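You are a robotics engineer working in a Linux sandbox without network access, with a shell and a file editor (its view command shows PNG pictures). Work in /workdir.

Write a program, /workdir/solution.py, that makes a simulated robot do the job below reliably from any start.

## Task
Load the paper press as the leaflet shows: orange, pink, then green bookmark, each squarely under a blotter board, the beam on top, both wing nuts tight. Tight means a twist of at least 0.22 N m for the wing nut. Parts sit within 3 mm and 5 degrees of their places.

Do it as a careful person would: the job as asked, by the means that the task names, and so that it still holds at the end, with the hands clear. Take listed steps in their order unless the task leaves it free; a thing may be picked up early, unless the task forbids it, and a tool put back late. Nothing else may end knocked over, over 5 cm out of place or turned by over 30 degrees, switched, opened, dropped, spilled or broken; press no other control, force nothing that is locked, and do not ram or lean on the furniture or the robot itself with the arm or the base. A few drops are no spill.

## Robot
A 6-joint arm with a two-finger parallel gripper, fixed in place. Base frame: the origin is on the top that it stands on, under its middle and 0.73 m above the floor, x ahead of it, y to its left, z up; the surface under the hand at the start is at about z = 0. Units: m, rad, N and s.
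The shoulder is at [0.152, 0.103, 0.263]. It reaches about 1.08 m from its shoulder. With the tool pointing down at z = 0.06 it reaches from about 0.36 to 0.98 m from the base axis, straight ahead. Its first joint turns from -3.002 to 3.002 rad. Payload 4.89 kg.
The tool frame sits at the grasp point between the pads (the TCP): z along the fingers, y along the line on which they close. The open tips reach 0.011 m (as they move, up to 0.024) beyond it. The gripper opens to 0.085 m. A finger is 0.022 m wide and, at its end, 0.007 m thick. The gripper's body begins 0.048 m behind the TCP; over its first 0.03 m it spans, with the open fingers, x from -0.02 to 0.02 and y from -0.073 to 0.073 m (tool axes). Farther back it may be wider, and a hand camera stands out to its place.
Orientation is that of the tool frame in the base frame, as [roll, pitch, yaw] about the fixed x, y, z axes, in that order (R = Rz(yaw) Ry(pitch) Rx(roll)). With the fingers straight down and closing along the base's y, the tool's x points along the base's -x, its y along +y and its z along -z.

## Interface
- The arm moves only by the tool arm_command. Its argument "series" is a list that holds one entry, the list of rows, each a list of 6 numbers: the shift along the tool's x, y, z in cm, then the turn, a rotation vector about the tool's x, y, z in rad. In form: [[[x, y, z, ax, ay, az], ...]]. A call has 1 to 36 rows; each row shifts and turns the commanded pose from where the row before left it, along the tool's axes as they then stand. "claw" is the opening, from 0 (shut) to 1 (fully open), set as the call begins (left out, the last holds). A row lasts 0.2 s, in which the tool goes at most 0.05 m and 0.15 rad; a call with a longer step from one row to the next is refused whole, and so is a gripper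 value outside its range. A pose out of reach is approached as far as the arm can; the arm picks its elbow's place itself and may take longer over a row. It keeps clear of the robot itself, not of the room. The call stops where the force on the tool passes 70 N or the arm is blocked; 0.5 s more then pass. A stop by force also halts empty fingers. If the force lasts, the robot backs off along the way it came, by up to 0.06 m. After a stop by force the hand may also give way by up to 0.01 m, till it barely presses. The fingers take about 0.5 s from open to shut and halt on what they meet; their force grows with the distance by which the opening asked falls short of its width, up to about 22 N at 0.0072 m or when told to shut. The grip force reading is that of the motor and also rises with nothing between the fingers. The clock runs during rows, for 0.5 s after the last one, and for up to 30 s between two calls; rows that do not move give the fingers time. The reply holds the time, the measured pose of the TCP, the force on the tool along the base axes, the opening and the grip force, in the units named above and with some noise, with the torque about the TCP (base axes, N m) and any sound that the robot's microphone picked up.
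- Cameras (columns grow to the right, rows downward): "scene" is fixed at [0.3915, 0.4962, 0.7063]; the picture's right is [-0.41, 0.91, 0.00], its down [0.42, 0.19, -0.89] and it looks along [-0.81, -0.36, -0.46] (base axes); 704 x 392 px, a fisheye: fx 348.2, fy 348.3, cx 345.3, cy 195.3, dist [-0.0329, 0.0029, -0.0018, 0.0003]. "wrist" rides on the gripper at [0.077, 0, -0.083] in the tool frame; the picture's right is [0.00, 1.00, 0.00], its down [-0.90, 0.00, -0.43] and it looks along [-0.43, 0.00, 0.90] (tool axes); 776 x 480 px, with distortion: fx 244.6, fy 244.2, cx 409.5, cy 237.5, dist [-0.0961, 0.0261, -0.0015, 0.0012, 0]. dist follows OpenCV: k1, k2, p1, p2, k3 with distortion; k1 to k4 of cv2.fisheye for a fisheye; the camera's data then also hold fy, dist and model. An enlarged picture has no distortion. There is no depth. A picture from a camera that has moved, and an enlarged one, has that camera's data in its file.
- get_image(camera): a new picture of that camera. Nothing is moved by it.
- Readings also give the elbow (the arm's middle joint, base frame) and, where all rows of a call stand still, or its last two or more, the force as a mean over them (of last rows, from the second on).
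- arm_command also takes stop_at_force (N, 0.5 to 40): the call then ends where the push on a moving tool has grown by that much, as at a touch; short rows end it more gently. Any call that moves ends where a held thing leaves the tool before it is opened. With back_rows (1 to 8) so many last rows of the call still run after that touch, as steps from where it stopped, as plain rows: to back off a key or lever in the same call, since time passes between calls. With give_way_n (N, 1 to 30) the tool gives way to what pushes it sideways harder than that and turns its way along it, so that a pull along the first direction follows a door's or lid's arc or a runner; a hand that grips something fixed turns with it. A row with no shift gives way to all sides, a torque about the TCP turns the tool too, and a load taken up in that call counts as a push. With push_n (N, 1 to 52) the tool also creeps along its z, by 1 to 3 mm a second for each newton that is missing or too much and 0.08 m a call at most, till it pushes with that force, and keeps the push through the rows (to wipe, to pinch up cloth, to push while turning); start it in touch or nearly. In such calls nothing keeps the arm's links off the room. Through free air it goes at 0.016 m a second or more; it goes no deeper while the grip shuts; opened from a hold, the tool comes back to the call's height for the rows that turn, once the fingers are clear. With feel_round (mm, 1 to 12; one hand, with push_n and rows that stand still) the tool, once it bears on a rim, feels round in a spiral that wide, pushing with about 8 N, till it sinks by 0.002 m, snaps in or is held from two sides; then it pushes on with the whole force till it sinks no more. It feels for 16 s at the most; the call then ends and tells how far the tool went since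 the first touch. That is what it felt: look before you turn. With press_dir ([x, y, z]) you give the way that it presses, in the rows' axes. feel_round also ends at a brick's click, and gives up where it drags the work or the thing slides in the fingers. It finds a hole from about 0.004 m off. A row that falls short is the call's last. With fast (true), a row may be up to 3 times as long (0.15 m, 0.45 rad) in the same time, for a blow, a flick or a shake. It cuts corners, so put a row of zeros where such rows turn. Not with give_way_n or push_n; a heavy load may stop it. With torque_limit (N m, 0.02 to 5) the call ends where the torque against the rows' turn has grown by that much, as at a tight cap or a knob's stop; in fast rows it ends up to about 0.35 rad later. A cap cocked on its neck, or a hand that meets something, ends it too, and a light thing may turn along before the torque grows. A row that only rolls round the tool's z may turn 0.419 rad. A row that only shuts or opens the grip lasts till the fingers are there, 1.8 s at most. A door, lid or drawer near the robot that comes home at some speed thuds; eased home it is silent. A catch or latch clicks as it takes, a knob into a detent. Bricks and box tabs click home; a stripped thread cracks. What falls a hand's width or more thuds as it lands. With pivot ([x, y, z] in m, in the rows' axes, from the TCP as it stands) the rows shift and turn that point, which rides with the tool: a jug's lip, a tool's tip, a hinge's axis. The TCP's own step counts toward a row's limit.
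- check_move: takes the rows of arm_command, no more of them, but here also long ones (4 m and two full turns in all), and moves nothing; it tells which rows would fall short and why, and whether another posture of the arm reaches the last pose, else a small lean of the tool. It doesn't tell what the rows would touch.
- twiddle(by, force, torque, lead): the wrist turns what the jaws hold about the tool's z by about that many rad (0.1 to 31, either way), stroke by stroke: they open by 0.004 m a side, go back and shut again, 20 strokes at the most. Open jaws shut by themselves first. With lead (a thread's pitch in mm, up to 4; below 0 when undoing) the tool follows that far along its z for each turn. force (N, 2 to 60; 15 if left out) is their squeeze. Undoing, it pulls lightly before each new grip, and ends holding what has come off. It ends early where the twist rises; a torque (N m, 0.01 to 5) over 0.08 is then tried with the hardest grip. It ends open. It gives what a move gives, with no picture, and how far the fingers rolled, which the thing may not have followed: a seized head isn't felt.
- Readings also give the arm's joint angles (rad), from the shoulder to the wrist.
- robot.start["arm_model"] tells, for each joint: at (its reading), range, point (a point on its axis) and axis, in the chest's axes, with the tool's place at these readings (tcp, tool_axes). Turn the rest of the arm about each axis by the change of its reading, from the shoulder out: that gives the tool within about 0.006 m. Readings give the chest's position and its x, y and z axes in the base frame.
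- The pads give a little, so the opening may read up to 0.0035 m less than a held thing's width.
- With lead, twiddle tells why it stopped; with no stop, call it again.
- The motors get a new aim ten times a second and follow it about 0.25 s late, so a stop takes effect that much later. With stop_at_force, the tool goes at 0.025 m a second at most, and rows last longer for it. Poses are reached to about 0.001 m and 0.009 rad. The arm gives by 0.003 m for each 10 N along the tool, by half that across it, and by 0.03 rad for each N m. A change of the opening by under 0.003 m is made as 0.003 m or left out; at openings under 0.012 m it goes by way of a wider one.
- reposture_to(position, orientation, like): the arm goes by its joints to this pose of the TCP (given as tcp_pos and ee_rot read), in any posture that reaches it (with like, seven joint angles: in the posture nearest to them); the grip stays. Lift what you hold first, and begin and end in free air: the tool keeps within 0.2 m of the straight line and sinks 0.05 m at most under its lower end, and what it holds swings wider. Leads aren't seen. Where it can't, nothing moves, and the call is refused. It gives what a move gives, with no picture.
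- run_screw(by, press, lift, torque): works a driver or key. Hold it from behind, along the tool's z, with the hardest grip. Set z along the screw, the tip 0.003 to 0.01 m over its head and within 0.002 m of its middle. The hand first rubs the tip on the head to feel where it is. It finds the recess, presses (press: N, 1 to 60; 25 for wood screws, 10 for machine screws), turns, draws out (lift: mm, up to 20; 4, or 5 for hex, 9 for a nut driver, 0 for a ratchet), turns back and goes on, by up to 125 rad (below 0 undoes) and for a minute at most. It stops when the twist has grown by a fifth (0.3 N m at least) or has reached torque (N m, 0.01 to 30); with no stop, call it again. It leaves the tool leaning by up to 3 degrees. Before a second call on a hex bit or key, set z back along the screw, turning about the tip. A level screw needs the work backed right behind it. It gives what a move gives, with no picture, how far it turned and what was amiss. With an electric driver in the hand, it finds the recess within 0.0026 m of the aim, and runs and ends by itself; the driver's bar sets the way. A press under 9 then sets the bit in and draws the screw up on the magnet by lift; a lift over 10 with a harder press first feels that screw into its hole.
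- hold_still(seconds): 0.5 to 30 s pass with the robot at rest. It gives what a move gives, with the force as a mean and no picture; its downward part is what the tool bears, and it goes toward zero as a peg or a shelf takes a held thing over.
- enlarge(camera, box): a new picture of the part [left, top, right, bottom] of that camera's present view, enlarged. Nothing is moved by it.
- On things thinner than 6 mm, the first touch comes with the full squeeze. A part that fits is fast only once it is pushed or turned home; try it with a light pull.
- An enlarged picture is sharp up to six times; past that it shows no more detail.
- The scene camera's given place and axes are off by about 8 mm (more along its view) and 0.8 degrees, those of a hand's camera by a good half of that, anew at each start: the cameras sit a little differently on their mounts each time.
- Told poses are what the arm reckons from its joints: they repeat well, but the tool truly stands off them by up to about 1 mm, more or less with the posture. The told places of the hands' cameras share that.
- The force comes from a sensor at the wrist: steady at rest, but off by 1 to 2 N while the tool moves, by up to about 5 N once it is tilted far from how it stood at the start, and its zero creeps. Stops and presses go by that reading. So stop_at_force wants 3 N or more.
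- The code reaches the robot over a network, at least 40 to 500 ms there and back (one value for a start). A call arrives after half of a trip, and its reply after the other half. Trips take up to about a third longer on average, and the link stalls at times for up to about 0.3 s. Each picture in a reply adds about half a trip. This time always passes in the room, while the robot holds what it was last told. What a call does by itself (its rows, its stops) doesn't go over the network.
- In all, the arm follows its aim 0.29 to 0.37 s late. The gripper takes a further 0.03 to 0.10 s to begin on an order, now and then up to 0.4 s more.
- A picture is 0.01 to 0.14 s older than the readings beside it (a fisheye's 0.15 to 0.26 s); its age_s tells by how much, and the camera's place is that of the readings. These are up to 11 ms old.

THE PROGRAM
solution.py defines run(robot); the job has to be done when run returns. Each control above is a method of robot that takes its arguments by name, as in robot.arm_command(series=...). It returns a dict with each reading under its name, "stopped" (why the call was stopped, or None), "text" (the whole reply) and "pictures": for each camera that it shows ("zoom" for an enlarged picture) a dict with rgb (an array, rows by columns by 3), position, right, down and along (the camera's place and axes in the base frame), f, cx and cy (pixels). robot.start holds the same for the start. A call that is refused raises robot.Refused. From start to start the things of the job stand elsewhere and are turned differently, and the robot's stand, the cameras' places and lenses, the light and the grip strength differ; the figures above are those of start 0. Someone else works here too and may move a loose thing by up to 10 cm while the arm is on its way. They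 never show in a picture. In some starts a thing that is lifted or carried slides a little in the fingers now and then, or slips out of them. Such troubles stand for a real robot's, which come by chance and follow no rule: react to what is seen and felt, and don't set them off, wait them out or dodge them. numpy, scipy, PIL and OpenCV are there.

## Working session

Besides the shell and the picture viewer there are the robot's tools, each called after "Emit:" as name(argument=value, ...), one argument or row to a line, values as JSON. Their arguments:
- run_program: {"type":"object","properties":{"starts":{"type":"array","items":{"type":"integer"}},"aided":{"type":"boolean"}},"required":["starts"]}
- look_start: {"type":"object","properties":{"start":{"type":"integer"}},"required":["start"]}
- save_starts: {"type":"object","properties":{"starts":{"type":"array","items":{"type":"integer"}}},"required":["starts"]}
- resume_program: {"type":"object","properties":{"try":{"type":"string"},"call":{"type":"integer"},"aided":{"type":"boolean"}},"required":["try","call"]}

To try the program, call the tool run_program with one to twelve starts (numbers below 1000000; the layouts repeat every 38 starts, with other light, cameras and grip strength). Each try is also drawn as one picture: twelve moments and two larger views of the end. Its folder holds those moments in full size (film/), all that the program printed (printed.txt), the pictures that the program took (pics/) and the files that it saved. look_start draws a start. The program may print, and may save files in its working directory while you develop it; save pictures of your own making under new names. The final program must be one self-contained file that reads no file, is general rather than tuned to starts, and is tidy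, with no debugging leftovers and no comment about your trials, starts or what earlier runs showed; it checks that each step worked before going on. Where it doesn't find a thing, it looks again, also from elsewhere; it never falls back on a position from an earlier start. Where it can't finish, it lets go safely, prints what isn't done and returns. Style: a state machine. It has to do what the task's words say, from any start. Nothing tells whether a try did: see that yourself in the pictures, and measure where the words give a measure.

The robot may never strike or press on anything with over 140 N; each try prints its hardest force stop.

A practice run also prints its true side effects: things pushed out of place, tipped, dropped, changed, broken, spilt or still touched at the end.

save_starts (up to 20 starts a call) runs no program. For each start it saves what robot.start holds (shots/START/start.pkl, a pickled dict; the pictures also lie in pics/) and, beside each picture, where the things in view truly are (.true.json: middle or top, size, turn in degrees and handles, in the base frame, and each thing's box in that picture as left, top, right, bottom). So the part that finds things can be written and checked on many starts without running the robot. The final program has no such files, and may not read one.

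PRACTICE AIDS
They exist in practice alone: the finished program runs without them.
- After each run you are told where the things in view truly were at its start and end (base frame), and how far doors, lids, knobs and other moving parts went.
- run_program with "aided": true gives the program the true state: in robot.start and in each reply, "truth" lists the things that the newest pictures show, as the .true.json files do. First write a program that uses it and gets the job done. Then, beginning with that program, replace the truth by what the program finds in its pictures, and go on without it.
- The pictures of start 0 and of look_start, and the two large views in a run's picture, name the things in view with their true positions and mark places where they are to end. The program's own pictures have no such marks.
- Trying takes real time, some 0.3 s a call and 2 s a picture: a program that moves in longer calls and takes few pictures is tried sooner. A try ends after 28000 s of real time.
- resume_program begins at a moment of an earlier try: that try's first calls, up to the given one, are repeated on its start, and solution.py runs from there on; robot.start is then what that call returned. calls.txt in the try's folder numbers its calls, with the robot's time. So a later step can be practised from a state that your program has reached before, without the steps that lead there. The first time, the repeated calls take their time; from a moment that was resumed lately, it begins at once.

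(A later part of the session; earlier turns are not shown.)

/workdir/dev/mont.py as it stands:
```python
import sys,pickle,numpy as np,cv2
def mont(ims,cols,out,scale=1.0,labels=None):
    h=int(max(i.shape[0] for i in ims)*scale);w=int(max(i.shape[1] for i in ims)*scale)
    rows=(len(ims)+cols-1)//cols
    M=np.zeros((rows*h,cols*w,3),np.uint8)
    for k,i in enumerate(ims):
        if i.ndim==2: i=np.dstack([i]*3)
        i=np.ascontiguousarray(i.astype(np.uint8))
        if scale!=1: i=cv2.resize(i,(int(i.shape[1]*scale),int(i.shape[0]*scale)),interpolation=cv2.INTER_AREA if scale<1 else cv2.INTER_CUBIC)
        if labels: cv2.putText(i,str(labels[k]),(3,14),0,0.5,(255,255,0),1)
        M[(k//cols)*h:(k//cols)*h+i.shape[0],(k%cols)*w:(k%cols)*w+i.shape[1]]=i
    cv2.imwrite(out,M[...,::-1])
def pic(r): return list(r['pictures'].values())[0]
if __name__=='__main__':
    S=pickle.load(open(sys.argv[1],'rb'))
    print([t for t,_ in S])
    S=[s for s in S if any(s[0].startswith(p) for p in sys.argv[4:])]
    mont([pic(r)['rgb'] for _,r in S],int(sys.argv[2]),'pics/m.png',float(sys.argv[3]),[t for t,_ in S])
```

```bash
cd /workdir && sed -n 1,420p src/60_job.py
```

```text
# ---------------------------------------------------------------- the job

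WORK_MIDDLE = np.array([0.24, -0.53, 0.0])
LOOKOUTS = ((0, 0), (0, 0.25), (0, -0.28), (-0.22, -0.05), (-0.18, -0.3))      # about that middle
PARKING = list(itertools.product((0.06, 0.09, 0.13), (-0.52, -0.6, -0.45, -0.56, -0.68))) + [(0.02, -0.6)]

TIP_DEPTH = {"board": 0.007, "beam": 0.013, **dict.fromkeys(BOOKMARKS, 0.0045)}
GRIP_TRIES = {"board": 3, "beam": 6, **dict.fromkeys(BOOKMARKS, 2)}       # before the part is shifted
PINCH_LEAN = -0.5       # on a flat support, only the corners of leaning fingertips get hold of a bookmark
LANE = {1: 0.105, -1: -0.142}       # where parts wait beside the press: on its open side, on the beam's side
CARRY_LIFT = 0.016                  # how far above their seats they are carried

PROBES = MM * np.array([(0, 0, 0), (0, 0, 0), (1.2, 0, 0), (-1.2, 0, 0), (0, 1.2, 0), (0, -1.2, 0)])

NUT_GRIP_HEIGHT = 0.030     # of the TCP over the hub's foot
ROLL_LIMIT = 2.9
FORK_OPENING, FORK_PLAY = 0.024, 0.72       # and the turn until the fingers meet the wings
# Stud and twist (N m).  One nut alone would tip the beam, so both are run down and then tightened in turn.
TIGHTENING = ((1, 0.15), (0, 0.3), (1, 0.4), (0, 0.4), (1, 0.4))

PATIENCE = 100      # so many states may pass without progress
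NUT_PATIENCE = 30   # and so many before a nut that will not stand up is left for later


class Job:
    def __init__(self, robot):
        self.arm = Arm(robot)
        self.press = None               # the base's top face
        self.layers = 0                 # how many parts of STACK lie in the press
        self.standing = []              # loose nuts that were seen to stand on their hubs
        self.threaded = [None, None]    # the nuts on the studs, in the frame of the press
        self.tight = 0                  # how many steps of TIGHTENING are done
        self.overviews = []
        self.rests = []                 # boxes round the parts on their rails
        self.beam_rest = self.beam = None
        self.brass = []                 # places where a loose nut may lie
        self.lead = None                # where to look first for the thing in work
        self.part = self.nut = None     # where that thing lay before it was taken
        self.origin = None              # the tool's pose as it was taken
        self.grip = None
        self.bad_grips = []
        self.putting_down = False
        self.press_drawn = False        # whether the press was drawn aside to make room
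        self.reviewed = False           # whether the press was seen from above after a doubt
        self.idle = 0                   # how many states have passed without progress

    # ---- what is known

    @property
    def kind(self):
        return STACK[self.layers]

    @property
    def stacked(self):
        return self.layers == len(STACK)

    @property
    def stud(self):
        """The first stud whose nut is not yet down at the beam, or None."""
        return next((index for index, nut in enumerate(self.threaded) if nut is None or gap_under(nut) > 0.0004), None)

    @property
    def progress(self):
        return self.layers, sum(nut is not None for nut in self.threaded), self.tight, len(self.standing)

    def seat(self, layers, lift=0.0):
        """Where the top face of so many layers belongs."""
        return self.press @ pose((0, 0, stack_height(layers) + lift))

    def press_boxes(self):
        boxes = [box_under(self.press, "base")]
        boxes += [box_under(self.seat(n), kind) for n, kind in enumerate(STACK[:self.layers], 1) if kind not in BOOKMARKS]
        tops = [(STUD_R, STUD_TOP) if nut is None else (NUT_SPAN / 2, nut[2, 3] + 0.022) for nut in self.threaded]
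        return boxes + [post_box(self.press, x, 0, *top) for x, top in zip(STUDS[:, 0], tops)]

    def floor_at(self, place):
        """The height of the stack, the base or the table, whichever is under a place."""
        return max((frame[2, 3] for frame, low, high in self.press_boxes()[:-2]
                    if clearance([(*place[:2], 0)], [(frame, low, high)]) < 0), default=0.0)

    def obstacles(self, nut):
        """What the hand has to miss as it takes or leaves a nut."""
        middle = apply(nut, NUT_MIDDLE)
        boxes = self.press_boxes() + self.rests + [BACK_LIMIT]
        boxes += [nut_box(place) for place in self.brass if np.linalg.norm((place - middle)[:2]) > 0.025]
        if self.beam_rest is not None:
            pegs = [post_box(self.beam_rest, x, 0.028, 0.0035, 0.008) for x in (-0.05, 0.05)]
            boxes += [box_under(self.beam_rest, "beam rest")] + pegs
            if not self.stacked:
                boxes.append(box_under(self.beam, "beam"))
        return boxes

    def is_untried(self, tool):
        changes = (change_between(tool, bad) for bad in self.bad_grips)
        return all(np.linalg.norm(c[:3]) > 0.0028 or np.linalg.norm(c[3:]) > 0.12 for c in changes)

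    # ---- looking

    def overview(self, index):
        """A picture from one of the lookouts, taken once until forgotten."""
        while len(self.overviews) <= index:
            middle = WORK_MIDDLE + (*LOOKOUTS[len(self.overviews)], 0)
            self.arm.visit(pose(middle + (0.09, 0, 0.33), pointing_down(np.pi, -0.4)), FULL_OPENING)
            self.overviews.append((self.arm.zoom(middle + box_corners((-0.24, -0.26, 0), (0.24, 0.26, 0))), middle))
        return self.overviews[index]

    def sightings(self, kind, heights, lookouts=range(len(LOOKOUTS))):
        """Places of a kind of part, from one lookout after another."""
        for view, middle in map(self.overview, lookouts):
            yield from find_parts(view, kind, middle, (0.24, 0.3), heights)

    def brass_seen(self, index):
        view, middle = self.overview(index)
        return self.brass_in(view, middle, (0.26, 0.28))

    def brass_in(self, view, middle, half):
        """Places on the table or on the press where a picture shows brass, other than on the studs."""
        for nut in self.threaded:
            if nut is not None:
                view.hide(apply(self.press @ nut, box_corners((-0.022, -0.01, 0), (0.022, 0.01, 0.023))))
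        return [place for floor in sorted({0.0, self.press[2, 3], self.floor_at(self.press[:3, 3])})
                for place in brass_spots(view, middle, half, floor + 0.012)
                if abs(self.floor_at(place) - floor) < 0.02 and clearance([place], [BACK_LIMIT]) > 0]

    def hover(self, frame, aside, opening):
        """Puts the camera over a flat part, or that far to its side."""
        level = flat_pose(frame[:3, 3], yaw_of(frame))
        self.arm.visit(level @ pose((-0.012, aside, max(0.115, 0.14 - frame[2, 3])), pointing_down(0)), opening)

    def press_points(self):
        studs = box_corners((-0.105, -0.01, STUD_TOP), (0.105, 0.01, STUD_TOP))
        return np.vstack([around(self.press, "base", 0.006), apply(self.press, studs)])

    def fit_press(self, view, seed, reaches=(3, 1.5, 1)):
        return Fit([view], PressEdges(stack_height(min(self.layers + 1, len(STACK)))), seed, LYING, reaches)

    def check_press(self, sure=False):
        """Measures the press anew from above.  Unless sure of its place, looks round for it if it is not seen."""
        model, top = (MODEL["beam"], stack_height(len(STACK))) if self.stacked else (PressEdges(0), 0.0)
        for _ in range(3):
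            self.arm.visit(self.press @ pose((-0.018, 0, 0.135), pointing_down(0)), 0.07)
            view = self.arm.zoom(self.press_points())
            fit = self.fit_press(view, self.press, (1.5, 1) if sure else (3, 1.5, 1))
            if sure or (fit.score > 0.5 and (fit.sides > 0.45).sum() >= 3):
                self.press = fit.frame
                return view
            wide = self.arm.look()
            seeds = search(wide, model, self.press[:3, 3], 0.14, self.press[2, 3] + top, 12)
            fits = [self.fit_press(wide, same_way_round(shifted(seed, -top * Z)), (8, 5, 3, 1.5, 1)) for seed in seeds]
            self.press = max(fits, key=lambda fit: fit.score * fit.seen ** 0.5).frame
        raise Setback("the press is not to be seen")

    def press_is_unchanged(self):
        """A look from beside the press, since a held part would hide it from above."""
        view = self.arm.zoom(self.press_points())
        view.hide(around(self.arm.load, self.kind, 0.002))
        return self.is_outlined(view, self.layers, 0.003)

    def is_outlined(self, view, layers, tolerance):
        """Whether a picture of the press shows the edges of the top one of so many layers in their place."""
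        seat = self.seat(layers)
        fit = Fit([view], MODEL[("base", *STACK)[layers]], seat, LYING, (3, 1.5, 1))
        error = change_between(seat, fit.frame)
        return fit.score > 0.5 and np.linalg.norm(error[:2]) < tolerance and abs(error[5]) < 0.045

    def is_seated(self, view, layers, tolerance):
        kind, seat = STACK[layers - 1], self.seat(layers)
        if kind in BOOKMARKS and (shows_blotter(view, seat) or apart(likeliest_place(view, kind, seat), seat) > tolerance):
            return False
        return self.is_outlined(view, layers, tolerance) and looks_like(kind, view, seat)

    def inspect(self, kind, guess):
        """The pose of a loose part at or near a guess, from close above it; None if it is not there."""
        for _ in range(4):
            views = []
            for aside in (0.018, -0.018) if kind == "beam" else (0.045, 0):     # the beam's side looks like its top
                self.hover(guess, aside, SIZE[kind][1] + 0.016)
                views.append(self.arm.zoom(around(guess, kind, 0.014)))
            fit = fit_part(views, kind, guess)
            if convincing(kind, views[-1], fit) and apart(fit.frame, guess) < 0.012 and self.is_loose(kind, fit.frame):
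                return fit.frame
            heights = [SIZE[kind][2] + 0.006, 0.035, 0.06]
            found = [frame for frame in find_parts(self.arm.look(), kind, guess[:3, 3], 0.16, heights)
                     if self.is_loose(kind, frame)]
            if not found:
                return None
            guess = min(found, key=lambda frame: apart(frame, guess))
        return None

    def is_loose(self, kind, frame):
        """False for the press itself and for the boards that are already in it."""
        return kind != "board" or apart(frame, self.press) > 0.02 or (
            frame[2, 3] > self.seat(self.layers)[2, 3] + 0.005)

    def nut_views(self, place):
        """Close pictures of a place from three sides."""
        views = []
        for offset in ((0.04, -0.06), (-0.04, -0.06), (0, 0.03)):
            self.arm.visit(pose(place + (*offset, 0.125), pointing_down(np.pi / 2)), FULL_OPENING)
            views.append(self.arm.zoom(place + box_corners((-0.03, -0.03, -0.012), (0.03, 0.03, 0.012))))
            for frame, low, high in self.press_boxes()[:-2]:
                if frame[2, 3] > place[2]:
                    views[-1].hide(apply(frame, box_corners((*low[:2], -0.008), high)))
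        return views

    def inspect_nut(self, place):
        """The pose of a loose nut at or near a place; None if there is none."""
        for _ in range(2):
            nut = find_nut(self.nut_views(place), place)
            if nut is not None and is_near(apply(nut, NUT_MIDDLE), place, 0.018) and self.is_wanted(nut[:3, 3]):
                return nut
            spots = list(filter(self.is_wanted, self.brass_in(self.arm.look(), place, 0.13)))
            if not spots:
                return None
            place = min(spots, key=lambda spot: np.linalg.norm(spot - place))
        return None

    def is_wanted(self, place):
        """False for a nut that is on its stud and, until the stack is built, for one that stands ready."""
        settled = [self.press @ nut for nut in self.threaded if nut is not None] if self.stacked else self.standing
        return not any(is_near(place, nut[:3, 3], 0.02) for nut in settled)

    def forget_nut(self, place):
        self.standing = [nut for nut in self.standing if not is_near(nut[:3, 3], place, 0.025)]
        self.brass = [other for other in self.brass if not is_near(other, place, 0.025)]

    def nut_on_stud(self, index):
        """The pose, in the frame of the press, of the nut that is seen on a stud; None if there is none."""
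        views = self.nut_views(apply(self.press, STUDS[index]) + 0.002 * Z)
        seeds = [self.press @ flat_pose(STUDS[index] - drop * Z, yaw)
                 for drop in (0.002, 0.008, 0.014) for yaw in np.radians(np.arange(0, 180, 12))]
        seeds.sort(key=lambda seed: Fit(views, NUT_TOP, seed, UPRIGHT, (3,)).score)
        fit = max((Fit(views, NUT_TOP, seed, UPRIGHT, (3, 2, 1.5, 1, 0.7)) for seed in seeds[-6:]), key=lambda fit: fit.score)
        nut = inverse(self.press) @ fit.frame
        if fit.score < 0.6 or not is_near(nut[:3, 3], STUDS[index], 0.003):
            return None
        return flat_pose((*STUDS[index, :2], nut[2, 3]), yaw_of(nut))

    def measure_held(self):
        """Finds how the held flat part sits in the fingers; tells by how much that is news."""
        guess = self.arm.load
        view = self.arm.zoom(around(guess, self.kind, 0.008))
        changes = [(slide, 0, 0, 0, pitch, 0) for pitch in (0, -0.08, 0.08, -0.2, 0.2) for slide in (0, -0.008, 0.008)]
        best = Fit([view], MODEL[self.kind], guess, HELD, (1.5, 1))
        for change in changes:
            if best.score > 0.85 and best.sides.min() > 0.4:
                break
            fit = Fit([view], MODEL[self.kind], nudged(guess, np.array(change)), HELD, (5, 3, 3, 1.5, 1))
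            best = fit if fit.score > best.score + 0.02 else best
        if best.score < 0.55:
            raise Setback(f"the {NAMES[self.kind]} is not seen in the fingers")
        before, self.arm.held = self.arm.held, inverse(self.arm.tool) @ best.frame
        return np.abs(apply(before, STUDS * (1, 1, 0)) - apply(self.arm.held, STUDS * (1, 1, 0))).max()

    # ---- states: each does a step, checks it and names the next state

    def choose(self):
        if self.press is None:
            return self.find_press
        if self.layers == 0 and len(self.standing) < 2 and self.idle < NUT_PATIENCE:
            return self.find_nut
        if not self.stacked:
            return self.find_part
        if self.stud is not None:
            return self.find_nut if self.threaded[self.stud] is None else self.screw_down
        return self.tighten if self.tight < len(TIGHTENING) else self.finish

    def find_press(self):
        arm = self.arm
        arm.go(shifted(arm.tool, Z * max(0.35 - arm.tool[2, 3], 0)))
        arm.swing_toward(WORK_MIDDLE)
        arm.visit(pose(WORK_MIDDLE + (0.1, 0, 0.38), pointing_down(np.pi, -0.4)), FULL_OPENING)
        arm.camera.cast = colour_cast(arm.look(), WORK_MIDDLE)
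        for self.press in self.sightings("base", [SIZE["base"][2]]):
            self.press[2, 3] = SIZE["base"][2]
            views = []
            for *place, heading, lean in ((0, -0.08, 0.14, 0, 0), (0, 0.1, 0.14, 0, 0), (-0.03, 0, 0.14, np.pi / 2, 0),
                                          (0.02, 0, 0.2, 0, -0.4), (0, 0, 0.14, -np.pi / 2, 0), (-0.01, 0, 0.12, 0, 0)):
                arm.visit(self.press @ pose(place, pointing_down(heading, lean)))
                views.append(arm.zoom(self.press_points()))
            self.press = calibrate(arm.camera, views, self.press)
            if self.press is not None:
                self.press = self.fit_press(views[-1], self.press).frame
                return self.survey
        self.press = None
        raise Setback("the press was not found")

    def survey(self):
        """Notes what stands round the nuts."""
        self.rests = [box_under(frame, kind, 0.014) for kind in ("board", *BOOKMARKS)
                      for frame in self.sightings(kind, [SIZE[kind][2] + RAIL_TOP], [1 + (kind == "board")])
                      if self.is_loose(kind, frame)]
        self.brass = self.brass_seen(0)
        guess = next(self.sightings("beam", [0.026]), None)
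        self.beam = None if guess is None else self.inspect("beam", guess)
        if self.beam is not None:
            self.beam_rest = self.beam @ pose((0, 0.03, -SIZE["beam"][2]))
        return self.choose

    # ---- states for the flat parts

    def find_part(self):
        kind = self.kind
        leads = [] if self.lead is None else [self.lead]
        self.lead = self.nut = None
        heights = [SIZE[kind][2] + 0.012, self.seat(self.layers + 1)[2, 3]]
        for guess in itertools.chain(leads, self.sightings(kind, heights)):
            if self.is_loose(kind, guess):
                self.part = self.inspect(kind, guess)
                if self.part is not None:
                    return self.take_part
        if leads and kind == "beam" and not self.press_drawn:
            return self.draw_press
        raise Setback(f"the {NAMES[kind]} was not found")

    def grips_for(self, kind):
        """Tool poses on the part that leave the hand room there and in the press, the best first."""
        _, width, thickness = SIZE[kind]
        leans, places = (0, 0.08, 0.16, -0.16, 0.3, -0.3), (0, 0.025, -0.025)
        if kind in BOOKMARKS:
            on_rails = abs(self.part[2, 3] - RAIL_TOP - thickness) < 0.003 and tilt_of(self.part) < 0.05
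            leans = (0, -0.25, -0.35, PINCH_LEAN) if on_rails else (PINCH_LEAN, PINCH_LEAN - 0.2)
            places += (-0.066,)
        choices = sorted(itertools.product(leans, places), key=lambda choice: abs(choice[0]) + 8 * abs(choice[1]))
        hand = hand_points(width + 0.010)
        hand = hand[hand[:, 2] < finger_reach(width) - 0.014]
        for heading, (lean, along) in itertools.product((0, np.pi), choices):
            tips = pose((along, 0, 0.007 * abs(np.sin(lean)) - TIP_DEPTH[kind]), pointing_down(0, lean))
            grip = tips @ pose((0, 0, -finger_reach(width)))
            here = self.part @ flat_pose((0, 0, 0), heading) @ grip
            if all(clearance(apply(tool, hand), self.press_boxes()) > 0.0005
                   for tool in (here, self.seat(self.layers + 1) @ grip)):
                yield here

    def take_part(self):
        arm, kind = self.arm, self.kind
        _, width, thickness = SIZE[kind]
        self.lead, self.putting_down = self.part, False
        off_seat, roll = change_between(self.seat(self.layers + 1), self.part), abs(self.part[2, 1])
        if (kind in BOOKMARKS and abs(off_seat[2]) < 0.004 and tilt_of(self.part) < 0.06
                and np.linalg.norm(off_seat[:2]) < 0.045 and len(self.bad_grips) < 4):
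            return self.slide_part
        grips = self.grips_for(kind) if roll < 0.1 + 30 * thickness and len(self.bad_grips) < GRIP_TRIES[kind] else ()
        grip = next((g for g in grips if self.is_untried(g) and arm.can_come_to(g)), None)
        if grip is None:
            self.bad_grips, self.overviews = [], []
            if self.side_of(self.part) < 0 and apart(self.part, self.press) < 0.12 and not self.press_drawn:
                return self.draw_press
            return self.topple_part if roll > 0.1 else self.drag_part
        self.bad_grips.append(grip)
        arm.come_to(grip, width + 0.010, TIP_DEPTH[kind] + 0.012)
        if arm.feel(grip, 4) and not arm.is_at(grip, 0.005):
            raise Setback(f"the fingers came down on something at the {NAMES[kind]}")
        arm.grip(width - 0.004 if kind in BOOKMARKS else 0)
        if abs(arm.opening - width + 0.0015) > 0.003 or not arm.holds:
            raise Setback(f"the fingers did not get the {NAMES[kind]}")
        self.origin = arm.tool
        arm.held = inverse(arm.tool) @ same_way_round(self.part, arm.tool[:3, 0])
        arm.lift(0.02)
        self.bad_grips = []
        self.measure_held()
        return self.carry_part

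    def put_fingertips(self, place, heading, opening):
        """Comes straight down toward a place; tells whether the fingertips met something."""
        tools = [pose(place + finger_reach(opening) * Z, pointing_down(heading + half)) for half in (0, np.pi)]
        tool = next(filter(self.arm.can_come_to, tools), None)
        if tool is None:
            raise Setback(f"the {NAMES[self.kind]} is out of reach")
        self.bad_grips.append(tool)
        self.arm.come_to(tool, opening, max(self.part[2, 3] - place[2], 0) + 0.014)
        return self.arm.feel(tool, 3.5)

    def shove(self, goal, place, opening):
        """Presses the fingertips on a place of the part and slides it to a pose."""
        arm = self.arm
        if not self.put_fingertips(place - 0.008 * Z, yaw_of(self.part) + np.pi / 2, opening):
            raise Setback(f"the fingertips did not meet the {NAMES[self.kind]}")
        way = arm.path([goal @ inverse(flat_pose(self.part[:3, 3], yaw_of(self.part))) @ arm.tool], 0.002, 0.03)
        arm.command([STILL] * 2 + way + [STILL], push_n=4)
        arm.move(shifted(arm.tool, 0.03 * Z))
        self.lead = goal

    def slide_part(self):
        """Slides a bookmark that lies askew on the stack into its place."""
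        seat = same_way_round(self.seat(self.layers + 1), self.part[:3, 0])
        seat[2, 3] = self.part[2, 3]
        self.shove(seat, (seat[:3, 3] + self.part[:3, 3]) / 2, FULL_OPENING)
        return self.check_layer

    def drag_part(self):
        """Draws a part that cannot be gripped where it lies out from the press."""
        middle = self.part[:3, 3]
        self.shove(flat_pose(middle + 0.035 * self.press[:3, 1] * self.side_of(self.part), yaw_of(self.part)), middle, 0)
        self.bad_grips = []
        return self.find_part

    def topple_part(self):
        """Pushes aslant at one end of a leaning part, so that it slides down and lies flat."""
        arm, part = self.arm, same_way_round(self.part, self.press[:3, 3] - self.part[:3, 3])
        along, downhill = unit(part[:3, 0] * (1, 1, 0)), unit(part[:3, 2] * (1, 1, 0))
        place = apply(part, (-SIZE[self.kind][0] / 2, 0, 0)) - 0.02 * along + 0.006 * downhill
        place[2] = max(place[2] - 0.03, 0.001)
        if self.put_fingertips(place, yaw_of(part) + np.pi / 2, 0):
            arm.move(shifted(arm.tool, 0.002 * Z))
        arm.feel(shifted(arm.tool, 0.012 * along), 6)
        arm.feel(shifted(arm.tool, 0.04 * along + 0.03 * downhill), 6)
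        arm.move(shifted(arm.tool, 0.002 * Z - 0.012 * along), shifted(arm.tool, 0.04 * Z - 0.012 * along))
        self.lead = flat_pose((*(part[:3, 3] + 0.04 * along + 0.02 * downhill)[:2], SIZE[self.kind][2]), yaw_of(part))
        self.bad_grips = []
        return self.find_part

    def draw_press(self):
        """Frees a part that has fallen between the press and the beam rest: draws the press aside
        by its studs, then sweeps over the gap to lay down what stands on edge there."""
        arm, aside = self.arm, 0.028 * self.press[:3, 1]
        self.press_drawn, self.overviews = True, []
        for stud in STUDS:
```

```bash
cd /workdir && sed -n 420,800p src/60_job.py
```

```text
        for stud in STUDS:
            grip = self.press @ pose(stud + (finger_reach(0) - 0.018) * Z, pointing_down(0))
            arm.come_to(grip, 0.05, 0.024)
            if not arm.feel(grip, 4):
                arm.grip(0)
                arm.feel(shifted(grip, aside), 15)
                arm.grip(0.05)
            arm.move(shifted(arm.tool, 0.03 * Z))
        self.press = shifted(self.press, 0.85 * aside)
        self.check_press()
        sweep = self.press @ pose((0, -0.05, finger_reach(0) + 0.004), pointing_down(0))
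        arm.come_to(sweep, 0, 0.035)
        if not arm.feel(sweep, 3.5):
            arm.feel(shifted(sweep, -2 * aside), 6)
        arm.move(shifted(arm.tool, 0.04 * Z))
        self.lead = self.in_lane(-1, SIZE[self.kind][2])
        return self.find_part

    def side_of(self, frame):
        """1 for the open side of the press, -1 for a place alongside it on the beam's side."""
        along, across, _ = apply(inverse(self.press), frame[:3, 3])
        return -1 if across < -0.03 and abs(along) < 0.18 else 1

    def way_clear(self, frames):
        """Whether the held part and the hand miss the press on a way through these poses of the part."""
        points = np.vstack([box_surface(*part_box(self.kind), 0.006),
                            apply(inverse(self.arm.held), hand_points(round(self.arm.opening, 3)))])
        return all(clearance(apply(nudged(a, t * change_between(a, b)), points), self.press_boxes()) > 0.005
                   for a, b in zip(frames, frames[1:]) for t in np.linspace(0, 1, 15))

    def carry(self, goal):
        """Takes the held part to a pose: round the press and low, so that a slip does no harm; else over it."""
        arm, start = self.arm, self.arm.load
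        ends = [apply(inverse(self.press), frame[:3, 3]) for frame in (start, goal)]
        past_stud = STUD_X + 0.012 + SIZE[self.kind][0] / 2
        corner = (np.clip(max(ends[0][0], ends[1][0], key=abs), -past_stud, past_stud),
                  max(ends[0][1], ends[1][1], key=lambda across: across * self.side_of(start)))
        low = max(self.seat(self.layers + 1, CARRY_LIFT)[2, 3], start[2, 3])
        high = self.press[2, 3] + STUD_TOP + 0.012 + SIZE[self.kind][2] + 0.12 * np.sin(tilt_of(start))
        for height, corners in ((low, [self.press @ pose((*corner, 0))]), (max(high, low), [])):
            frames = [shifted(frame, Z * (height - frame[2, 3])) for frame in (start, *corners, goal)]
            way = [arm.within_reach(frame @ inverse(arm.held)) for frame in frames]
            if self.way_clear([tool @ arm.held for tool in way]) and arm.reaches(*way):
                break
        if not corners:
            arm.lift(height - start[2, 3])
        arm.move(*way, goal @ inverse(arm.held))

    def in_lane(self, side, height):
        """The place on that side of the press for a part whose top is that high."""
        place = self.press @ pose((0, LANE[side], 0))
        return shifted(place, Z * (height - place[2, 3]))

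    def carry_part(self):
        self.carry(self.in_lane(self.side_of(self.part), self.seat(self.layers + 1, CARRY_LIFT)[2, 3]))
        if not self.reviewed and not self.press_is_unchanged():
            self.reviewed = True
            raise Setback("the press is not as it was left")
        self.measure_held()
        return self.lay_part

    def seated_tool(self, lift=0.0, offset=(0, 0, 0)):
        """The tool's pose with the held part that far over its seat."""
        return shifted(self.seat(self.layers + 1, lift), offset) @ inverse(self.arm.held)

    def align(self, lift, offset=(0, 0, 0), *by_way_of):
        """Brings the held part that far over its seat, and again if it sits otherwise in the fingers."""
        for _ in range(3):
            self.arm.move(*by_way_of, self.seated_tool(lift, offset), tolerance=0.0006)
            by_way_of = ()
            if self.measure_held() < 0.0007:
                return

    def thread_part(self):
        """Gets the holes of the held part over the studs."""
        arm, over_studs = self.arm, STUD_TOP - stack_height(self.layers)
        for offset in PROBES:
            above = self.seated_tool(over_studs + 0.012)
            self.align(over_studs + 0.004, offset, shifted(arm.tool, Z * max(above[2, 3] - arm.tool[2, 3], 0)), above)
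            entered = self.seated_tool(over_studs - 0.006, offset)
            if any(not arm.feel(entered, force, 0.002) for force in (3.5, 4.5)) and self.measure_held() < 0.002:
                return
        raise Setback(f"the {NAMES[self.kind]} caught on a stud")

    def lay_part(self):
        arm, kind = self.arm, self.kind
        if kind in BOOKMARKS:
            self.align(0.008, (0, 0, 0), self.seated_tool(CARRY_LIFT))
        else:
            self.thread_part()
        seated = self.seated_tool()
        for force in (4, 6, 8, 10):
            arm.feel(shifted(seated, -0.002 * Z), force)
            if arm.tool[2, 3] - seated[2, 3] < (0.006 if kind in BOOKMARKS else 0.003):
                break
        arm.let_go(SIZE[kind][1] + 0.014)
        return self.check_layer

    def check_layer(self):
        self.reviewed = False
        view = self.check_press()
        if not self.is_seated(view, self.layers + 1, 0.002 if self.kind in BOOKMARKS else 0.003):
            self.lead = likeliest_place(view, self.kind, self.seat(self.layers + 1))
            raise Setback(f"the {NAMES[self.kind]} does not lie in its place")
        self.layers += 1
        self.lead, self.bad_grips = None, []
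        return self.choose

    def put_back(self):
        """Sets the held part down where it came from, or beside the press if it came from on top of it."""
        arm, place = self.arm, self.origin @ self.arm.held
        if place[2, 3] > 0.03 or tilt_of(place) > 0.15:
            place = self.in_lane(1, SIZE[self.kind][2])
        if apart(arm.load, place) > 0.01:
            self.carry(shifted(place, 0.02 * Z))
        arm.feel(shifted(place, -0.002 * Z) @ inverse(arm.held), 4)
        arm.let_go(SIZE[self.kind][1] + 0.014)
        self.lead = place
        return self.review_stack

    def review_stack(self):
        """With nothing else on the press, makes sure that the last layer is still in its place."""
        view = self.check_press()
        if self.layers and not self.is_seated(view, self.layers, 0.0025):
            self.layers -= 1
            self.lead, self.reviewed = likeliest_place(view, self.kind, self.seat(self.layers + 1)), False
        return self.choose

    # ---- states for the nuts

    def find_nut(self):
        leads = [] if self.lead is None else [self.lead]
        self.lead = None
        known = [apply(nut, NUT_MIDDLE) for nut in leads + self.standing] + self.brass
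        seen = (place for index in range(len(LOOKOUTS)) for place in self.brass_seen(index))
        tried = []
        for place in filter(self.is_wanted, itertools.chain(known, seen)):
            if any(np.linalg.norm(place - other) < 0.015 for other in tried):
                continue
            tried.append(place)
            self.nut = self.inspect_nut(place)
            self.forget_nut(place)
            if self.nut is None:
                continue
            self.forget_nut(apply(self.nut, NUT_MIDDLE))
            self.brass.append(apply(self.nut, NUT_MIDDLE))
            if self.stacked or not is_upright(self.nut) or self.floor_at(self.nut[:3, 3]):
                return self.take_nut
            self.standing.append(self.nut)
            return self.choose
        raise Setback("a wing nut was not found")

    def take_nut(self):
        arm = self.arm
        obstacles = [box for box in self.obstacles(self.nut) if clearance([apply(self.nut, (0, 0, 0.004))], [box]) > 0]
        grips = itertools.islice((g for g in nut_grips(self.nut, obstacles) if self.is_untried(g.tool)), 60)
        self.grip = grip = next((g for g in grips if arm.can_come_to(g.tool)), None)
        self.lead, self.putting_down = self.nut, False
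        if grip is None:
            raise Setback("there is no room to take a wing nut")
        self.bad_grips.append(grip.tool)
        arm.come_to(grip.tool, grip.opening, 0.022)
        if arm.feel(shifted(grip.tool, -0.003 * Z * grip.grazes), 4) and not arm.is_at(grip.tool, 0.003):
            raise Setback("the fingers came down on something at a wing nut")
        if grip.grazes:     # the fingertips swing down as they shut
            arm.command([(0, 0, finger_reach(grip.opening) - finger_reach(grip.span), 0, 0, 0)])
        arm.grip(grip.span - 0.005 if grip.by_tips else 0.008)
        if not arm.holds or (grip.by_tips and abs(arm.opening - grip.span + 0.0005) > 0.0025):
            raise Setback("the fingers did not get a wing nut")
        arm.held = inverse(arm.tool) @ self.nut
        self.forget_nut(apply(self.nut, NUT_MIDDLE))
        if arm.feel(arm.tool @ pose((0, 0, -0.02)), 5 + max(arm.force[2], 0), 0.005):
            arm.let_go(grip.opening)
            raise Setback("a wing nut is caught and cannot be lifted")
        self.bad_grips.pop()
        self.lead = None
        ready = self.stacked and grip.upright and grip.by_tips
        arm.move(shifted(arm.tool, 0.02 * Z), step=0.02, opening=0 if ready else None)
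        return self.start_nut if ready else self.park_nut

    def parking_poses(self):
        """Tool poses that set the held nut down in the open, upright or ready to be stood up."""
        if self.grip.stands_it:
            turns = [pointing_down(np.pi / 2 + aside, self.grip.parking_lean) for aside in (0, 0.35, -0.35, 0.7, -0.7)]
        else:
            wings = self.nut[:3, 1 if self.grip.upright else 2]
            turns = [turn(Z * (heading - np.arctan2(wings[1], wings[0]))) @ self.grip.tool[:3, :3]
                     for heading in (np.pi / 2, np.pi, 0)]
        for axes, place in itertools.product(turns, PARKING):
            nut = pose(rotation=axes) @ self.arm.held
            tool = pose((*place - apply(nut, NUT_MIDDLE)[:2], -apply(nut, NUT_POINTS)[:, 2].min()), axes)
            others = [nut_box(other) for other in self.brass]
            if (abs(self.arm.roll_at(tool)) < 2.9 and clearance([(*place, 0)], others) > 0.045
                    and clearance(apply(tool, hand_points(0.06)), others + self.rests + self.press_boxes()) > 0.008):
                yield tool

    def park_nut(self):
        arm = self.arm
        for tool in self.parking_poses():
            upright = pose((*tool[:2, 3], CLEAR_HEIGHT), pointing_down(heading_and_swing(tool)[0]))
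            way = upright, shifted(tool, 0.05 * Z), shifted(tool, 0.012 * Z)
            if arm.reaches(*way, tool):
                break
        else:
            raise Setback("there is no room to set a wing nut down")
        arm.travel(upright, step=0.035)
        arm.move(*way[1:], step=0.02)
        arm.feel(shifted(tool, -0.004 * Z), 3.5, 0.002)
        self.lead = arm.load
        self.brass.append(apply(self.lead, NUT_MIDDLE))
        arm.let_go(arm.opening + 0.016)
        arm.move(shifted(arm.tool, 0.05 * Z), step=0.015)
        self.overviews = []
        return self.check_nuts if self.stacked and self.putting_down else self.find_nut

    def measure_held_nut(self):
        """Finds how the nut sits in the fingers; tells whether it hangs straight enough for a stud."""
        view = self.arm.zoom(apply(self.arm.load, box_corners((-0.028, -0.015, -0.003), (0.028, 0.015, 0.025))))
        view.hidden[:] = 0
        guess = view.tool @ self.arm.held
        close = NutView(view, apply(guess, NUT_MIDDLE))
        fit = fit_nut([close], [guess], (0.003, 0.003, 0, 0.2, 0, 0.02)) if close.valid else None
        if fit is None:
            return False
        slide = apply(fit.frame, NUT_MIDDLE) - apply(guess, NUT_MIDDLE)
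        self.arm.held = inverse(view.tool) @ shifted(guess, slide)
        return np.linalg.norm(slide) < 0.003 and tilt_of(fit.frame) < 0.08

    def start_nut(self):
        """Sets the held nut on the free stud and works it down to where the thread begins."""
        arm, stud = self.arm, apply(self.press, STUDS[self.stud])
        axes = pointing_down(yaw_of(self.press) + 1.0)
        for offset in PROBES[1:]:
            arm.travel(pose(stud + 0.012 * Z - axes @ arm.held[:3, 3], axes), step=0.03)
            if not self.measure_held_nut():
                raise Setback("the wing nut hangs askew in the fingers")
            on_top = pose(stud + offset - axes @ arm.held[:3, 3], axes)
            arm.move(shifted(on_top, 0.003 * Z), step=0.01, tolerance=0.0006)
            if not arm.feel(shifted(on_top, -(LEAD_IN + 0.004) * Z), 4, 0.002):
                arm.lift(0.02, 4)
                raise Setback("the wing nut did not meet its stud")
            for _ in range(5):
                if on_top[2, 3] - arm.tool[2, 3] > LEAD_IN - 0.002:
                    yaw = yaw_of(inverse(self.press) @ arm.load)
                    self.threaded[self.stud], arm.held = flat_pose(STUDS[self.stud] - LEAD_IN * Z, yaw), None
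                    return self.screw_down
                if not arm.roll_by(0.6, 0.1, push_n=5, torque_limit=0.15):
                    break
            arm.lift(0.012, 4)
        raise Setback("the wing nut did not go onto its stud")

    def reach_round(self, index, quarter):
        """Brings the open fingers round a nut on its stud, with the wrist wound back.  They close
        along the wings (quarter 1) or across them (quarter 0)."""
        arm, nut = self.arm, self.press @ self.threaded[index]
        grips = [nut @ pose(Z * NUT_GRIP_HEIGHT, pointing_down((quarter + half) * np.pi / 2)) for half in (0, 2)]
        grip = min(grips, key=lambda grip: (arm.roll_at(grip) + ROLL_LIMIT) % (2 * np.pi))
        arm.grip(NUT_SPAN + 0.011)
        if apart(arm.tool, grip) < 0.006 and arm.tool[2, 3] < grip[2, 3] + 0.004:
            arm.roll_by(arm.roll_at(grip) - arm.roll)
            arm.move(grip, tolerance=0.001)
            return
        arm.move(shifted(arm.tool, Z * max(grip[2, 3] + 0.035 - arm.tool[2, 3], 0)), shifted(grip, 0.035 * Z))
        arm.move(shifted(grip, 0.018 * Z), tolerance=0.001)
        if arm.feel(grip):
            raise Setback("the fingers came down on a wing nut")

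    def turn_nut(self, index, most, step, play=0.0, **options):
        """Turns the hand, and with it the nut, by up to an angle; tells whether the twist stopped it."""
        arm, before = self.arm, self.arm.roll
        arm.roll_by(min(most, ROLL_LIMIT - before), step, **options)
        if arm.stopped and "torque" not in arm.stopped:
            raise Setback(arm.stopped.split(";")[0])
        turned = arm.roll - before - play
        self.threaded[index] = self.threaded[index] @ flat_pose(-Z * PITCH * turned / (2 * np.pi), -turned)
        return bool(arm.stopped)

    def screw_down(self):
        """Gives a nut half a turn, and so on until it is about down on the beam."""
        arm, index = self.arm, self.stud
        self.reach_round(index, 1)
        free = arm.force
        arm.grip(0)
        if not arm.holds or abs(arm.opening - NUT_SPAN) > 0.0025:
            raise Setback("the fingers did not get the wing nut on its stud")
        options = {"push_n": 4} if self.threaded[index][2, 3] > STUD_TOP - LEAD_IN - 0.001 else {}
        resisted = self.turn_nut(index, np.pi, 0.3, torque_limit=0.25, **options)
        self.press = shifted(self.press, 0.00007 * (arm.force - free) * (1, 1, 0))     # the stud pulls toward its axis
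        return self.screw_down if self.stud == index and not resisted else self.check_nuts

    def leave_nut(self):
        self.arm.grip(NUT_SPAN + 0.014)
        self.arm.move(shifted(self.arm.tool, 0.04 * Z), step=0.02)

    def check_nuts(self):
        """Looks whether the nuts are on their studs, how far down they are and how they are turned."""
        self.leave_nut()
        self.threaded = [self.nut_on_stud(index) for index in range(len(STUDS))]
        before, any_seen = self.press, any(nut is not None for nut in self.threaded)
        self.check_press(any_seen)
        if not any_seen and apart(before, self.press) > 0.002:
            return self.check_nuts
        for nut in self.threaded:
            if nut is None or gap_under(nut) > 0.0012:
                self.tight = 0
            else:
                nut[2, 3] = stack_height(len(STACK))
        return self.choose

    def tighten(self):
        """Pushes the wings round with the half-open fingers, which takes no friction."""
        index, torque = TIGHTENING[self.tight]
        self.reach_round(index, 0)
        self.arm.grip(FORK_OPENING)
        if self.arm.opening > FORK_OPENING + 0.003:
            raise Setback("the fingers did not get round the wing nut on its stud")
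        if self.turn_nut(index, np.pi + FORK_PLAY, 0.06, FORK_PLAY, torque_limit=torque):
            self.tight += 1
        elif gap_under(self.threaded[index]) < -0.003:
            raise Setback("a wing nut does not get tight")
        return self.tighten if self.tight < len(TIGHTENING) else self.check_nuts

    # ---- ending, and setbacks

    def finish(self):
        self.arm.visit(self.press @ pose((0, 0.05, 0.22), pointing_down(0)))
        print("The press is loaded and both wing nuts are tight.")

    def release(self):
        """Lowers what the hand holds until it rests, lets go and rises."""
        arm = self.arm
        carrying, arm.held = arm.held is not None, None
        if carrying:
            arm.feel(shifted(arm.tool, -Z * (arm.tool[2, 3] - 0.015)), 4)
        arm.grip(min(max(arm.opening, 0.04) + 0.012, FULL_OPENING))
        arm.go(shifted(arm.tool, 0.04 * Z), step=0.02)

    def recover(self):
        """Gets the hand free after a setback, and names the state that looks at what has happened."""
        arm = self.arm
        self.overviews = []
        if arm.held is not None and not self.putting_down:
            self.putting_down = True
            return self.put_back if self.nut is None else self.park_nut
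        lost, arm.lost = arm.lost if arm.held is None else arm.load, None
        self.release()
        if lost is not None:
            height = self.floor_at(lost[:3, 3]) + (0.012 if self.nut is None else 0)
            self.lead = flat_pose((*lost[:2, 3], height), yaw_of(lost))
            if self.nut is None and apart(lost, self.press) < 0.02:
                return self.check_layer
        return self.check_nuts if self.stacked else self.choose

    def give_up(self):
        undone = [f"lay the {NAMES[kind]}" for kind in STACK[self.layers:]]
        undone += ["put a wing nut on its stud" for nut in self.threaded if nut is None]
        print("Not done:", ", ".join(undone + ["tighten the wing nuts"]))
        with contextlib.suppress(Setback, self.arm.robot.Refused):
            self.release()


def run(robot):
    job = Job(robot)
    state, best = job.choose, job.progress
    while state:
        try:
            state = state()
        except (Setback, robot.Refused, ValueError) as setback:
            print("Setback:", setback)
            state = job.recover
        job.idle = 0 if job.progress > best else job.idle + 1
        best = max(best, job.progress)
        if job.idle > PATIENCE and state:
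            state, job.idle = job.give_up, 0
```

```bash
cd /workdir && cat dev/lib.py dev/replay.py dev/at.py dev/lg.sh dev/sum.py; ls runs | tail -15
```

```text
import sys,glob,pickle,time
sys.path.insert(0,'/workdir/dev')
for _f in sorted(glob.glob('/workdir/src/*.py')): exec(compile(open(_f).read(),_f,'exec'))
from mont import mont,pic
np.set_printoptions(precision=2,suppress=True,linewidth=170)
def mkview(r,cam): return View(pic(r),cam,pose(*r['tool']),r.get('w',.085))
def draw(view,fits,scale=1):
    im=cv2.resize(np.clip(view.rgb,0,255).astype(np.uint8),None,fx=scale,fy=scale)
    for f in fits:
        for m in f.matches:
            if m.view is view:
                u=view.project(apply(f.frame,m.points));ag=m.agree(f.frame)
                for p,a,v in zip(u,ag,m.visible): cv2.circle(im,tuple(np.round((p+.5)*scale-.5).astype(int)),1,(0,255,0) if a else (255,0,0) if v else (0,0,255),-1)
    return im
def data():
    for f in sorted(glob.glob('/workdir/runs/012_*/shots.pkl')): yield int(f.split('start')[1].split('/')[0]),pickle.load(open(f,'rb'))
NAME={'press base':'base','blotter board':'board','press beam':'beam','beam rest':'beam rest','orange bookmark':'orange','pink bookmark':'pink','green bookmark':'green'}
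def truth(T,kind):
    return [flat_pose([*t['centre'][:2],{'base':.03,'beam rest':.008}.get(kind,t['foot_top_z'][1])],np.radians(t['yaw'])) for t in T if NAME.get(t['name'])==kind]
def shots(run):
    """views of a traced run"""
    S=pickle.load(open(glob.glob(f'/workdir/runs/{run}')[0]+'/shots.pkl','rb')); out=[]
    for s in S:
        cam=Camera(); cam.mount,cam.cast,cam.offset=s['mount'],s['cast'],s.get('offset',np.zeros(3))
        v=View({**s['pic'],'rgb':cv2.imdecode(s['pic']['rgb'],1)},cam,s['tool'],s['w']); v.truth=s['truth']; v.call=s['call']; v.w=s['w']; out.append(v)
    return out
def F6(x,y,z,a,b,c): return pose(np.array([x,y,z])/1e3,turn(np.radians([a,b,c])))
def view_from(s):
    cam=Camera(); cam.mount,cam.cast,cam.offset=s['mount'],s['cast'],s.get('offset',np.zeros(3))
    v=View({**s['pic'],'rgb':cv2.imdecode(s['pic']['rgb'],1)},cam,s['tool'],s['w']); v.truth=s['truth']; v.call=s['call']; v.w=s['w']; return v
exec(open('/workdir/dev/lib.py').read())
import re,os
def thaw(o):
    if isinstance(o,tuple) and len(o)==3 and isinstance(o[0],str) and o[0]=='OBJ':
        x=object.__new__(globals()[o[1]]); x.__dict__.update({k:thaw(v) for k,v in o[2].items()}); return x
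    return o
def states(pat,name):
    """(run, call, job, shots taken during that state)"""
    for d in sorted(glob.glob('/workdir/runs/%s*'%pat)):
        if not os.path.exists(d+'/states.pkl'): continue
        S=pickle.load(open(d+'/states.pkl','rb')); P=pickle.load(open(d+'/shots.pkl','rb'))
        for i,(c,n,o) in enumerate(S):
            if n==name:
                end=S[i+1][0] if i+1<len(S) else 1e9
                yield d.split('/')[-1],c,thaw(o),[s for s in P if c<s['call']<=end]
"""at.py cols scale RUN:call ... : pictures by call number"""
exec(open('/workdir/dev/lib.py').read())
ims=[];lab=[];C={}
for a in sys.argv[3:]:
    run,calls=a.split(':')
    S=C.setdefault(run,pickle.load(open(glob.glob(f'/workdir/runs/{run}')[0]+'/shots.pkl','rb')))
    for c in calls.split(','):
        s=min(S,key=lambda s:abs(s['call']-int(c))); ims.append(view_from(s).rgb); lab.append(s['call'])
mont(ims,int(sys.argv[1]),'/workdir/pics/m.png',float(sys.argv[2]),lab); print([i.shape for i in ims])
#!/bin/bash
# lg.sh RUN from to [all] : log between two calls
awk -v a=$2 -v b=$3 -v all=$4 '{ if (match($0,/^ +#[0-9]+/)) { n=substr($0,RSTART,RLENGTH); gsub(/[ #]/,"",n); n+=0; isn=1 } else isn=0; if (n>=a && n<=b && (all!="" || !isn || $0 ~ /stopped|reach|heard|picture/)) print }' /workdir/runs/$1/log.txt | sed 's/the force on the tool changed by as much as was asked.*/FORCE/; s/; the commanded pose.*//; s/ mean force.*//; s/^ \+/ /' | cut -c1-200
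"""sum.py RUN : states and setbacks of each start of a run"""
import sys,glob,re
for d in sorted(glob.glob('/workdir/runs/%s_*'%sys.argv[1])):
    try: L=open(d+'/log.txt').read().split('\n')
    except: print(d,'no log'); continue
    out=[];last=None
    for i,l in enumerate(L):
        m=re.match(r'== STATE (\w+) at call (\d+)',l)
        if m:
            n=m[1]
            if n=='recover': out.append('\n   !! %s: %s ->'%(m[2],re.sub(r'.*SETBACK ','',L[i-1])[:70]))
            elif n!=last and (len(sys.argv)>2 or n.split('_')[0] in ('find','drag','park','review','finish','put','start','slide','topple','draw')): out.append('%s:%s'%(n.replace('find_','f'),m[2]))
            last=n
        if l.startswith('DROP'): out.append('\n '+l)
        if 'heard' in l: out.append('[%s@%s]'%(re.search(r'heard: (\w+)',l)[1],l.split()[0]))
        if 'Traceback' in l: out.append('TRACEBACK')
    print(d.split('/')[-1],' '.join(out))
041_start42
041_start68
041_start76
042_start39
042_start41
042_start42
042_start49
042_start56
042_start60
042_start64
042_start68
042_start70
042_start73
042_start74
042_start75
```

```bash
cd /workdir && for s in 39 49 64 73; do echo "=== $s"; grep -n "SETBACK" runs/042_start$s/log.txt | head -8 | cut -c1-150; grep "== STATE" runs/042_start$s/log.txt | head -60 | sed 's/== STATE //; s/ at call /@/' | tr '\n' ' '; echo; done
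```

```text
=== 39
186:  ! check_layer SETBACK the orange bookmark does not lie in its place
227:  ! find_part SETBACK the orange bookmark was not found
266:  ! find_part SETBACK the orange bookmark was not found
317:  ! find_part SETBACK the orange bookmark was not found
355:  ! inspect SETBACK a pose was not reached
356:  ! find_part SETBACK a pose was not reached
408:  ! find_part SETBACK the orange bookmark was not found
459:  ! find_part SETBACK the orange bookmark was not found
find_press@0 find_nut@26 take_nut@32 park_nut@40 find_nut@47 find_nut@53 take_nut@59 park_nut@66 find_nut@73 find_part@79 take_part@85 carry_part@93 lay_part@97 check_layer@102 recover@104 find_part@106 recover@126 find_part@128 recover@148 find_part@150 recover@180 find_part@182 recover@201 find_part@203 recover@234 find_part@236 recover@266 find_part@268 recover@293 find_part@295 recover@305 find_part@307 recover@337 find_part@339 recover@353 find_part@355 recover@385 find_part@387 recover@402 find_part@404 recover@434 find_part@436 recover@466 find_part@468 recover@498 find_part@500 recover@515 find_part@517 recover@537 find_part@539 recover@568 find_part@570 recover@600 find_part@602 recover@632 find_part@634 recover@664 find_part@666 recover@696 find_part@698 
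=== 49
497:  ! check_press SETBACK the press is not to be seen
498:  ! check_layer SETBACK the press is not to be seen
546:  ! carry_part SETBACK the press is not as it was left
591:  ! find_part SETBACK the green bookmark was not found
616:  ! find_part SETBACK the green bookmark was not found
641:  ! find_part SETBACK the green bookmark was not found
666:  ! find_part SETBACK the green bookmark was not found
691:  ! find_part SETBACK the green bookmark was not found
find_press@0 find_nut@26 take_nut@32 park_nut@40 find_nut@47 find_nut@53 take_nut@59 park_nut@66 find_nut@73 find_part@79 take_part@87 carry_part@94 lay_part@98 check_layer@104 find_part@106 take_part@110 carry_part@117 lay_part@121 check_layer@129 find_part@131 take_part@135 carry_part@142 lay_part@146 check_layer@152 find_part@154 take_part@163 carry_part@170 lay_part@174 check_layer@184 find_part@186 take_part@190 carry_part@210 lay_part@214 check_layer@220 find_part@222 take_part@231 carry_part@238 lay_part@242 check_layer@250 recover@259 find_part@261 take_part@272 carry_part@279 recover@283 put_back@283 review_stack@286 find_part@291 recover@306 find_part@308 recover@318 find_part@320 recover@330 find_part@332 recover@342 find_part@344 recover@354 find_part@356 recover@366 find_part@368 recover@378 
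=== 64
65:  ! take_nut SETBACK the fingers did not get a wing nut
144:  ! park_nut SETBACK the held part slipped out of the fingers
224:  ! park_nut SETBACK the held part slipped out of the fingers
653:  ! check_press SETBACK the press is not to be seen
654:  ! check_layer SETBACK the press is not to be seen
812:  ! check_press SETBACK the press is not to be seen
813:  ! draw_press SETBACK the press is not to be seen
898:  ! find_part SETBACK the beam was not found
find_press@0 find_nut@26 take_nut@32 recover@37 find_nut@39 take_nut@52 park_nut@59 find_nut@66 take_nut@72 park_nut@81 recover@85 find_nut@87 find_nut@93 take_nut@99 park_nut@107 find_nut@114 take_nut@120 park_nut@128 recover@132 find_nut@134 find_part@140 take_part@146 carry_part@154 lay_part@158 check_layer@163 find_part@165 take_part@169 carry_part@176 lay_part@180 check_layer@187 find_part@189 take_part@193 carry_part@200 lay_part@204 check_layer@212 find_part@214 take_part@218 carry_part@225 lay_part@229 check_layer@237 find_part@239 take_part@243 carry_part@252 lay_part@256 check_layer@264 find_part@266 take_part@270 carry_part@277 lay_part@281 check_layer@288 find_part@296 take_part@300 carry_part@307 lay_part@311 check_layer@327 recover@336 find_part@338 draw_press@423 recover@447 find_part@449 
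=== 73
66:  ! take_nut SETBACK the held part slipped out of the fingers
102:  ! park_nut SETBACK the held part slipped out of the fingers
321:  ! carry SETBACK the held part slipped out of the fingers
322:  ! carry_part SETBACK the held part slipped out of the fingers
371:  ! align SETBACK the held part slipped out of the fingers
372:  ! lay_part SETBACK the held part slipped out of the fingers
532:  ! take_part SETBACK the held part slipped out of the fingers
673:  ! take_nut SETBACK the fingers did not get a wing nut
find_press@0 find_nut@26 take_nut@32 recover@38 find_nut@40 take_nut@46 park_nut@54 recover@58 find_nut@60 find_nut@66 take_nut@72 park_nut@79 find_nut@92 find_part@98 take_part@104 carry_part@111 lay_part@115 check_layer@123 find_part@125 take_part@137 carry_part@144 lay_part@148 check_layer@156 find_part@158 take_part@162 carry_part@169 recover@171 find_part@173 take_part@182 carry_part@189 lay_part@193 recover@194 check_layer@196 find_part@198 take_part@208 carry_part@216 lay_part@220 check_layer@230 find_part@232 take_part@236 carry_part@243 lay_part@247 check_layer@252 find_part@254 take_part@263 recover@269 find_part@271 take_part@275 carry_part@282 lay_part@286 check_layer@294 find_part@296 take_part@302 carry_part@309 lay_part@313 check_layer@321 find_nut@323 take_nut@329 recover@334 check_nuts@336 
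```

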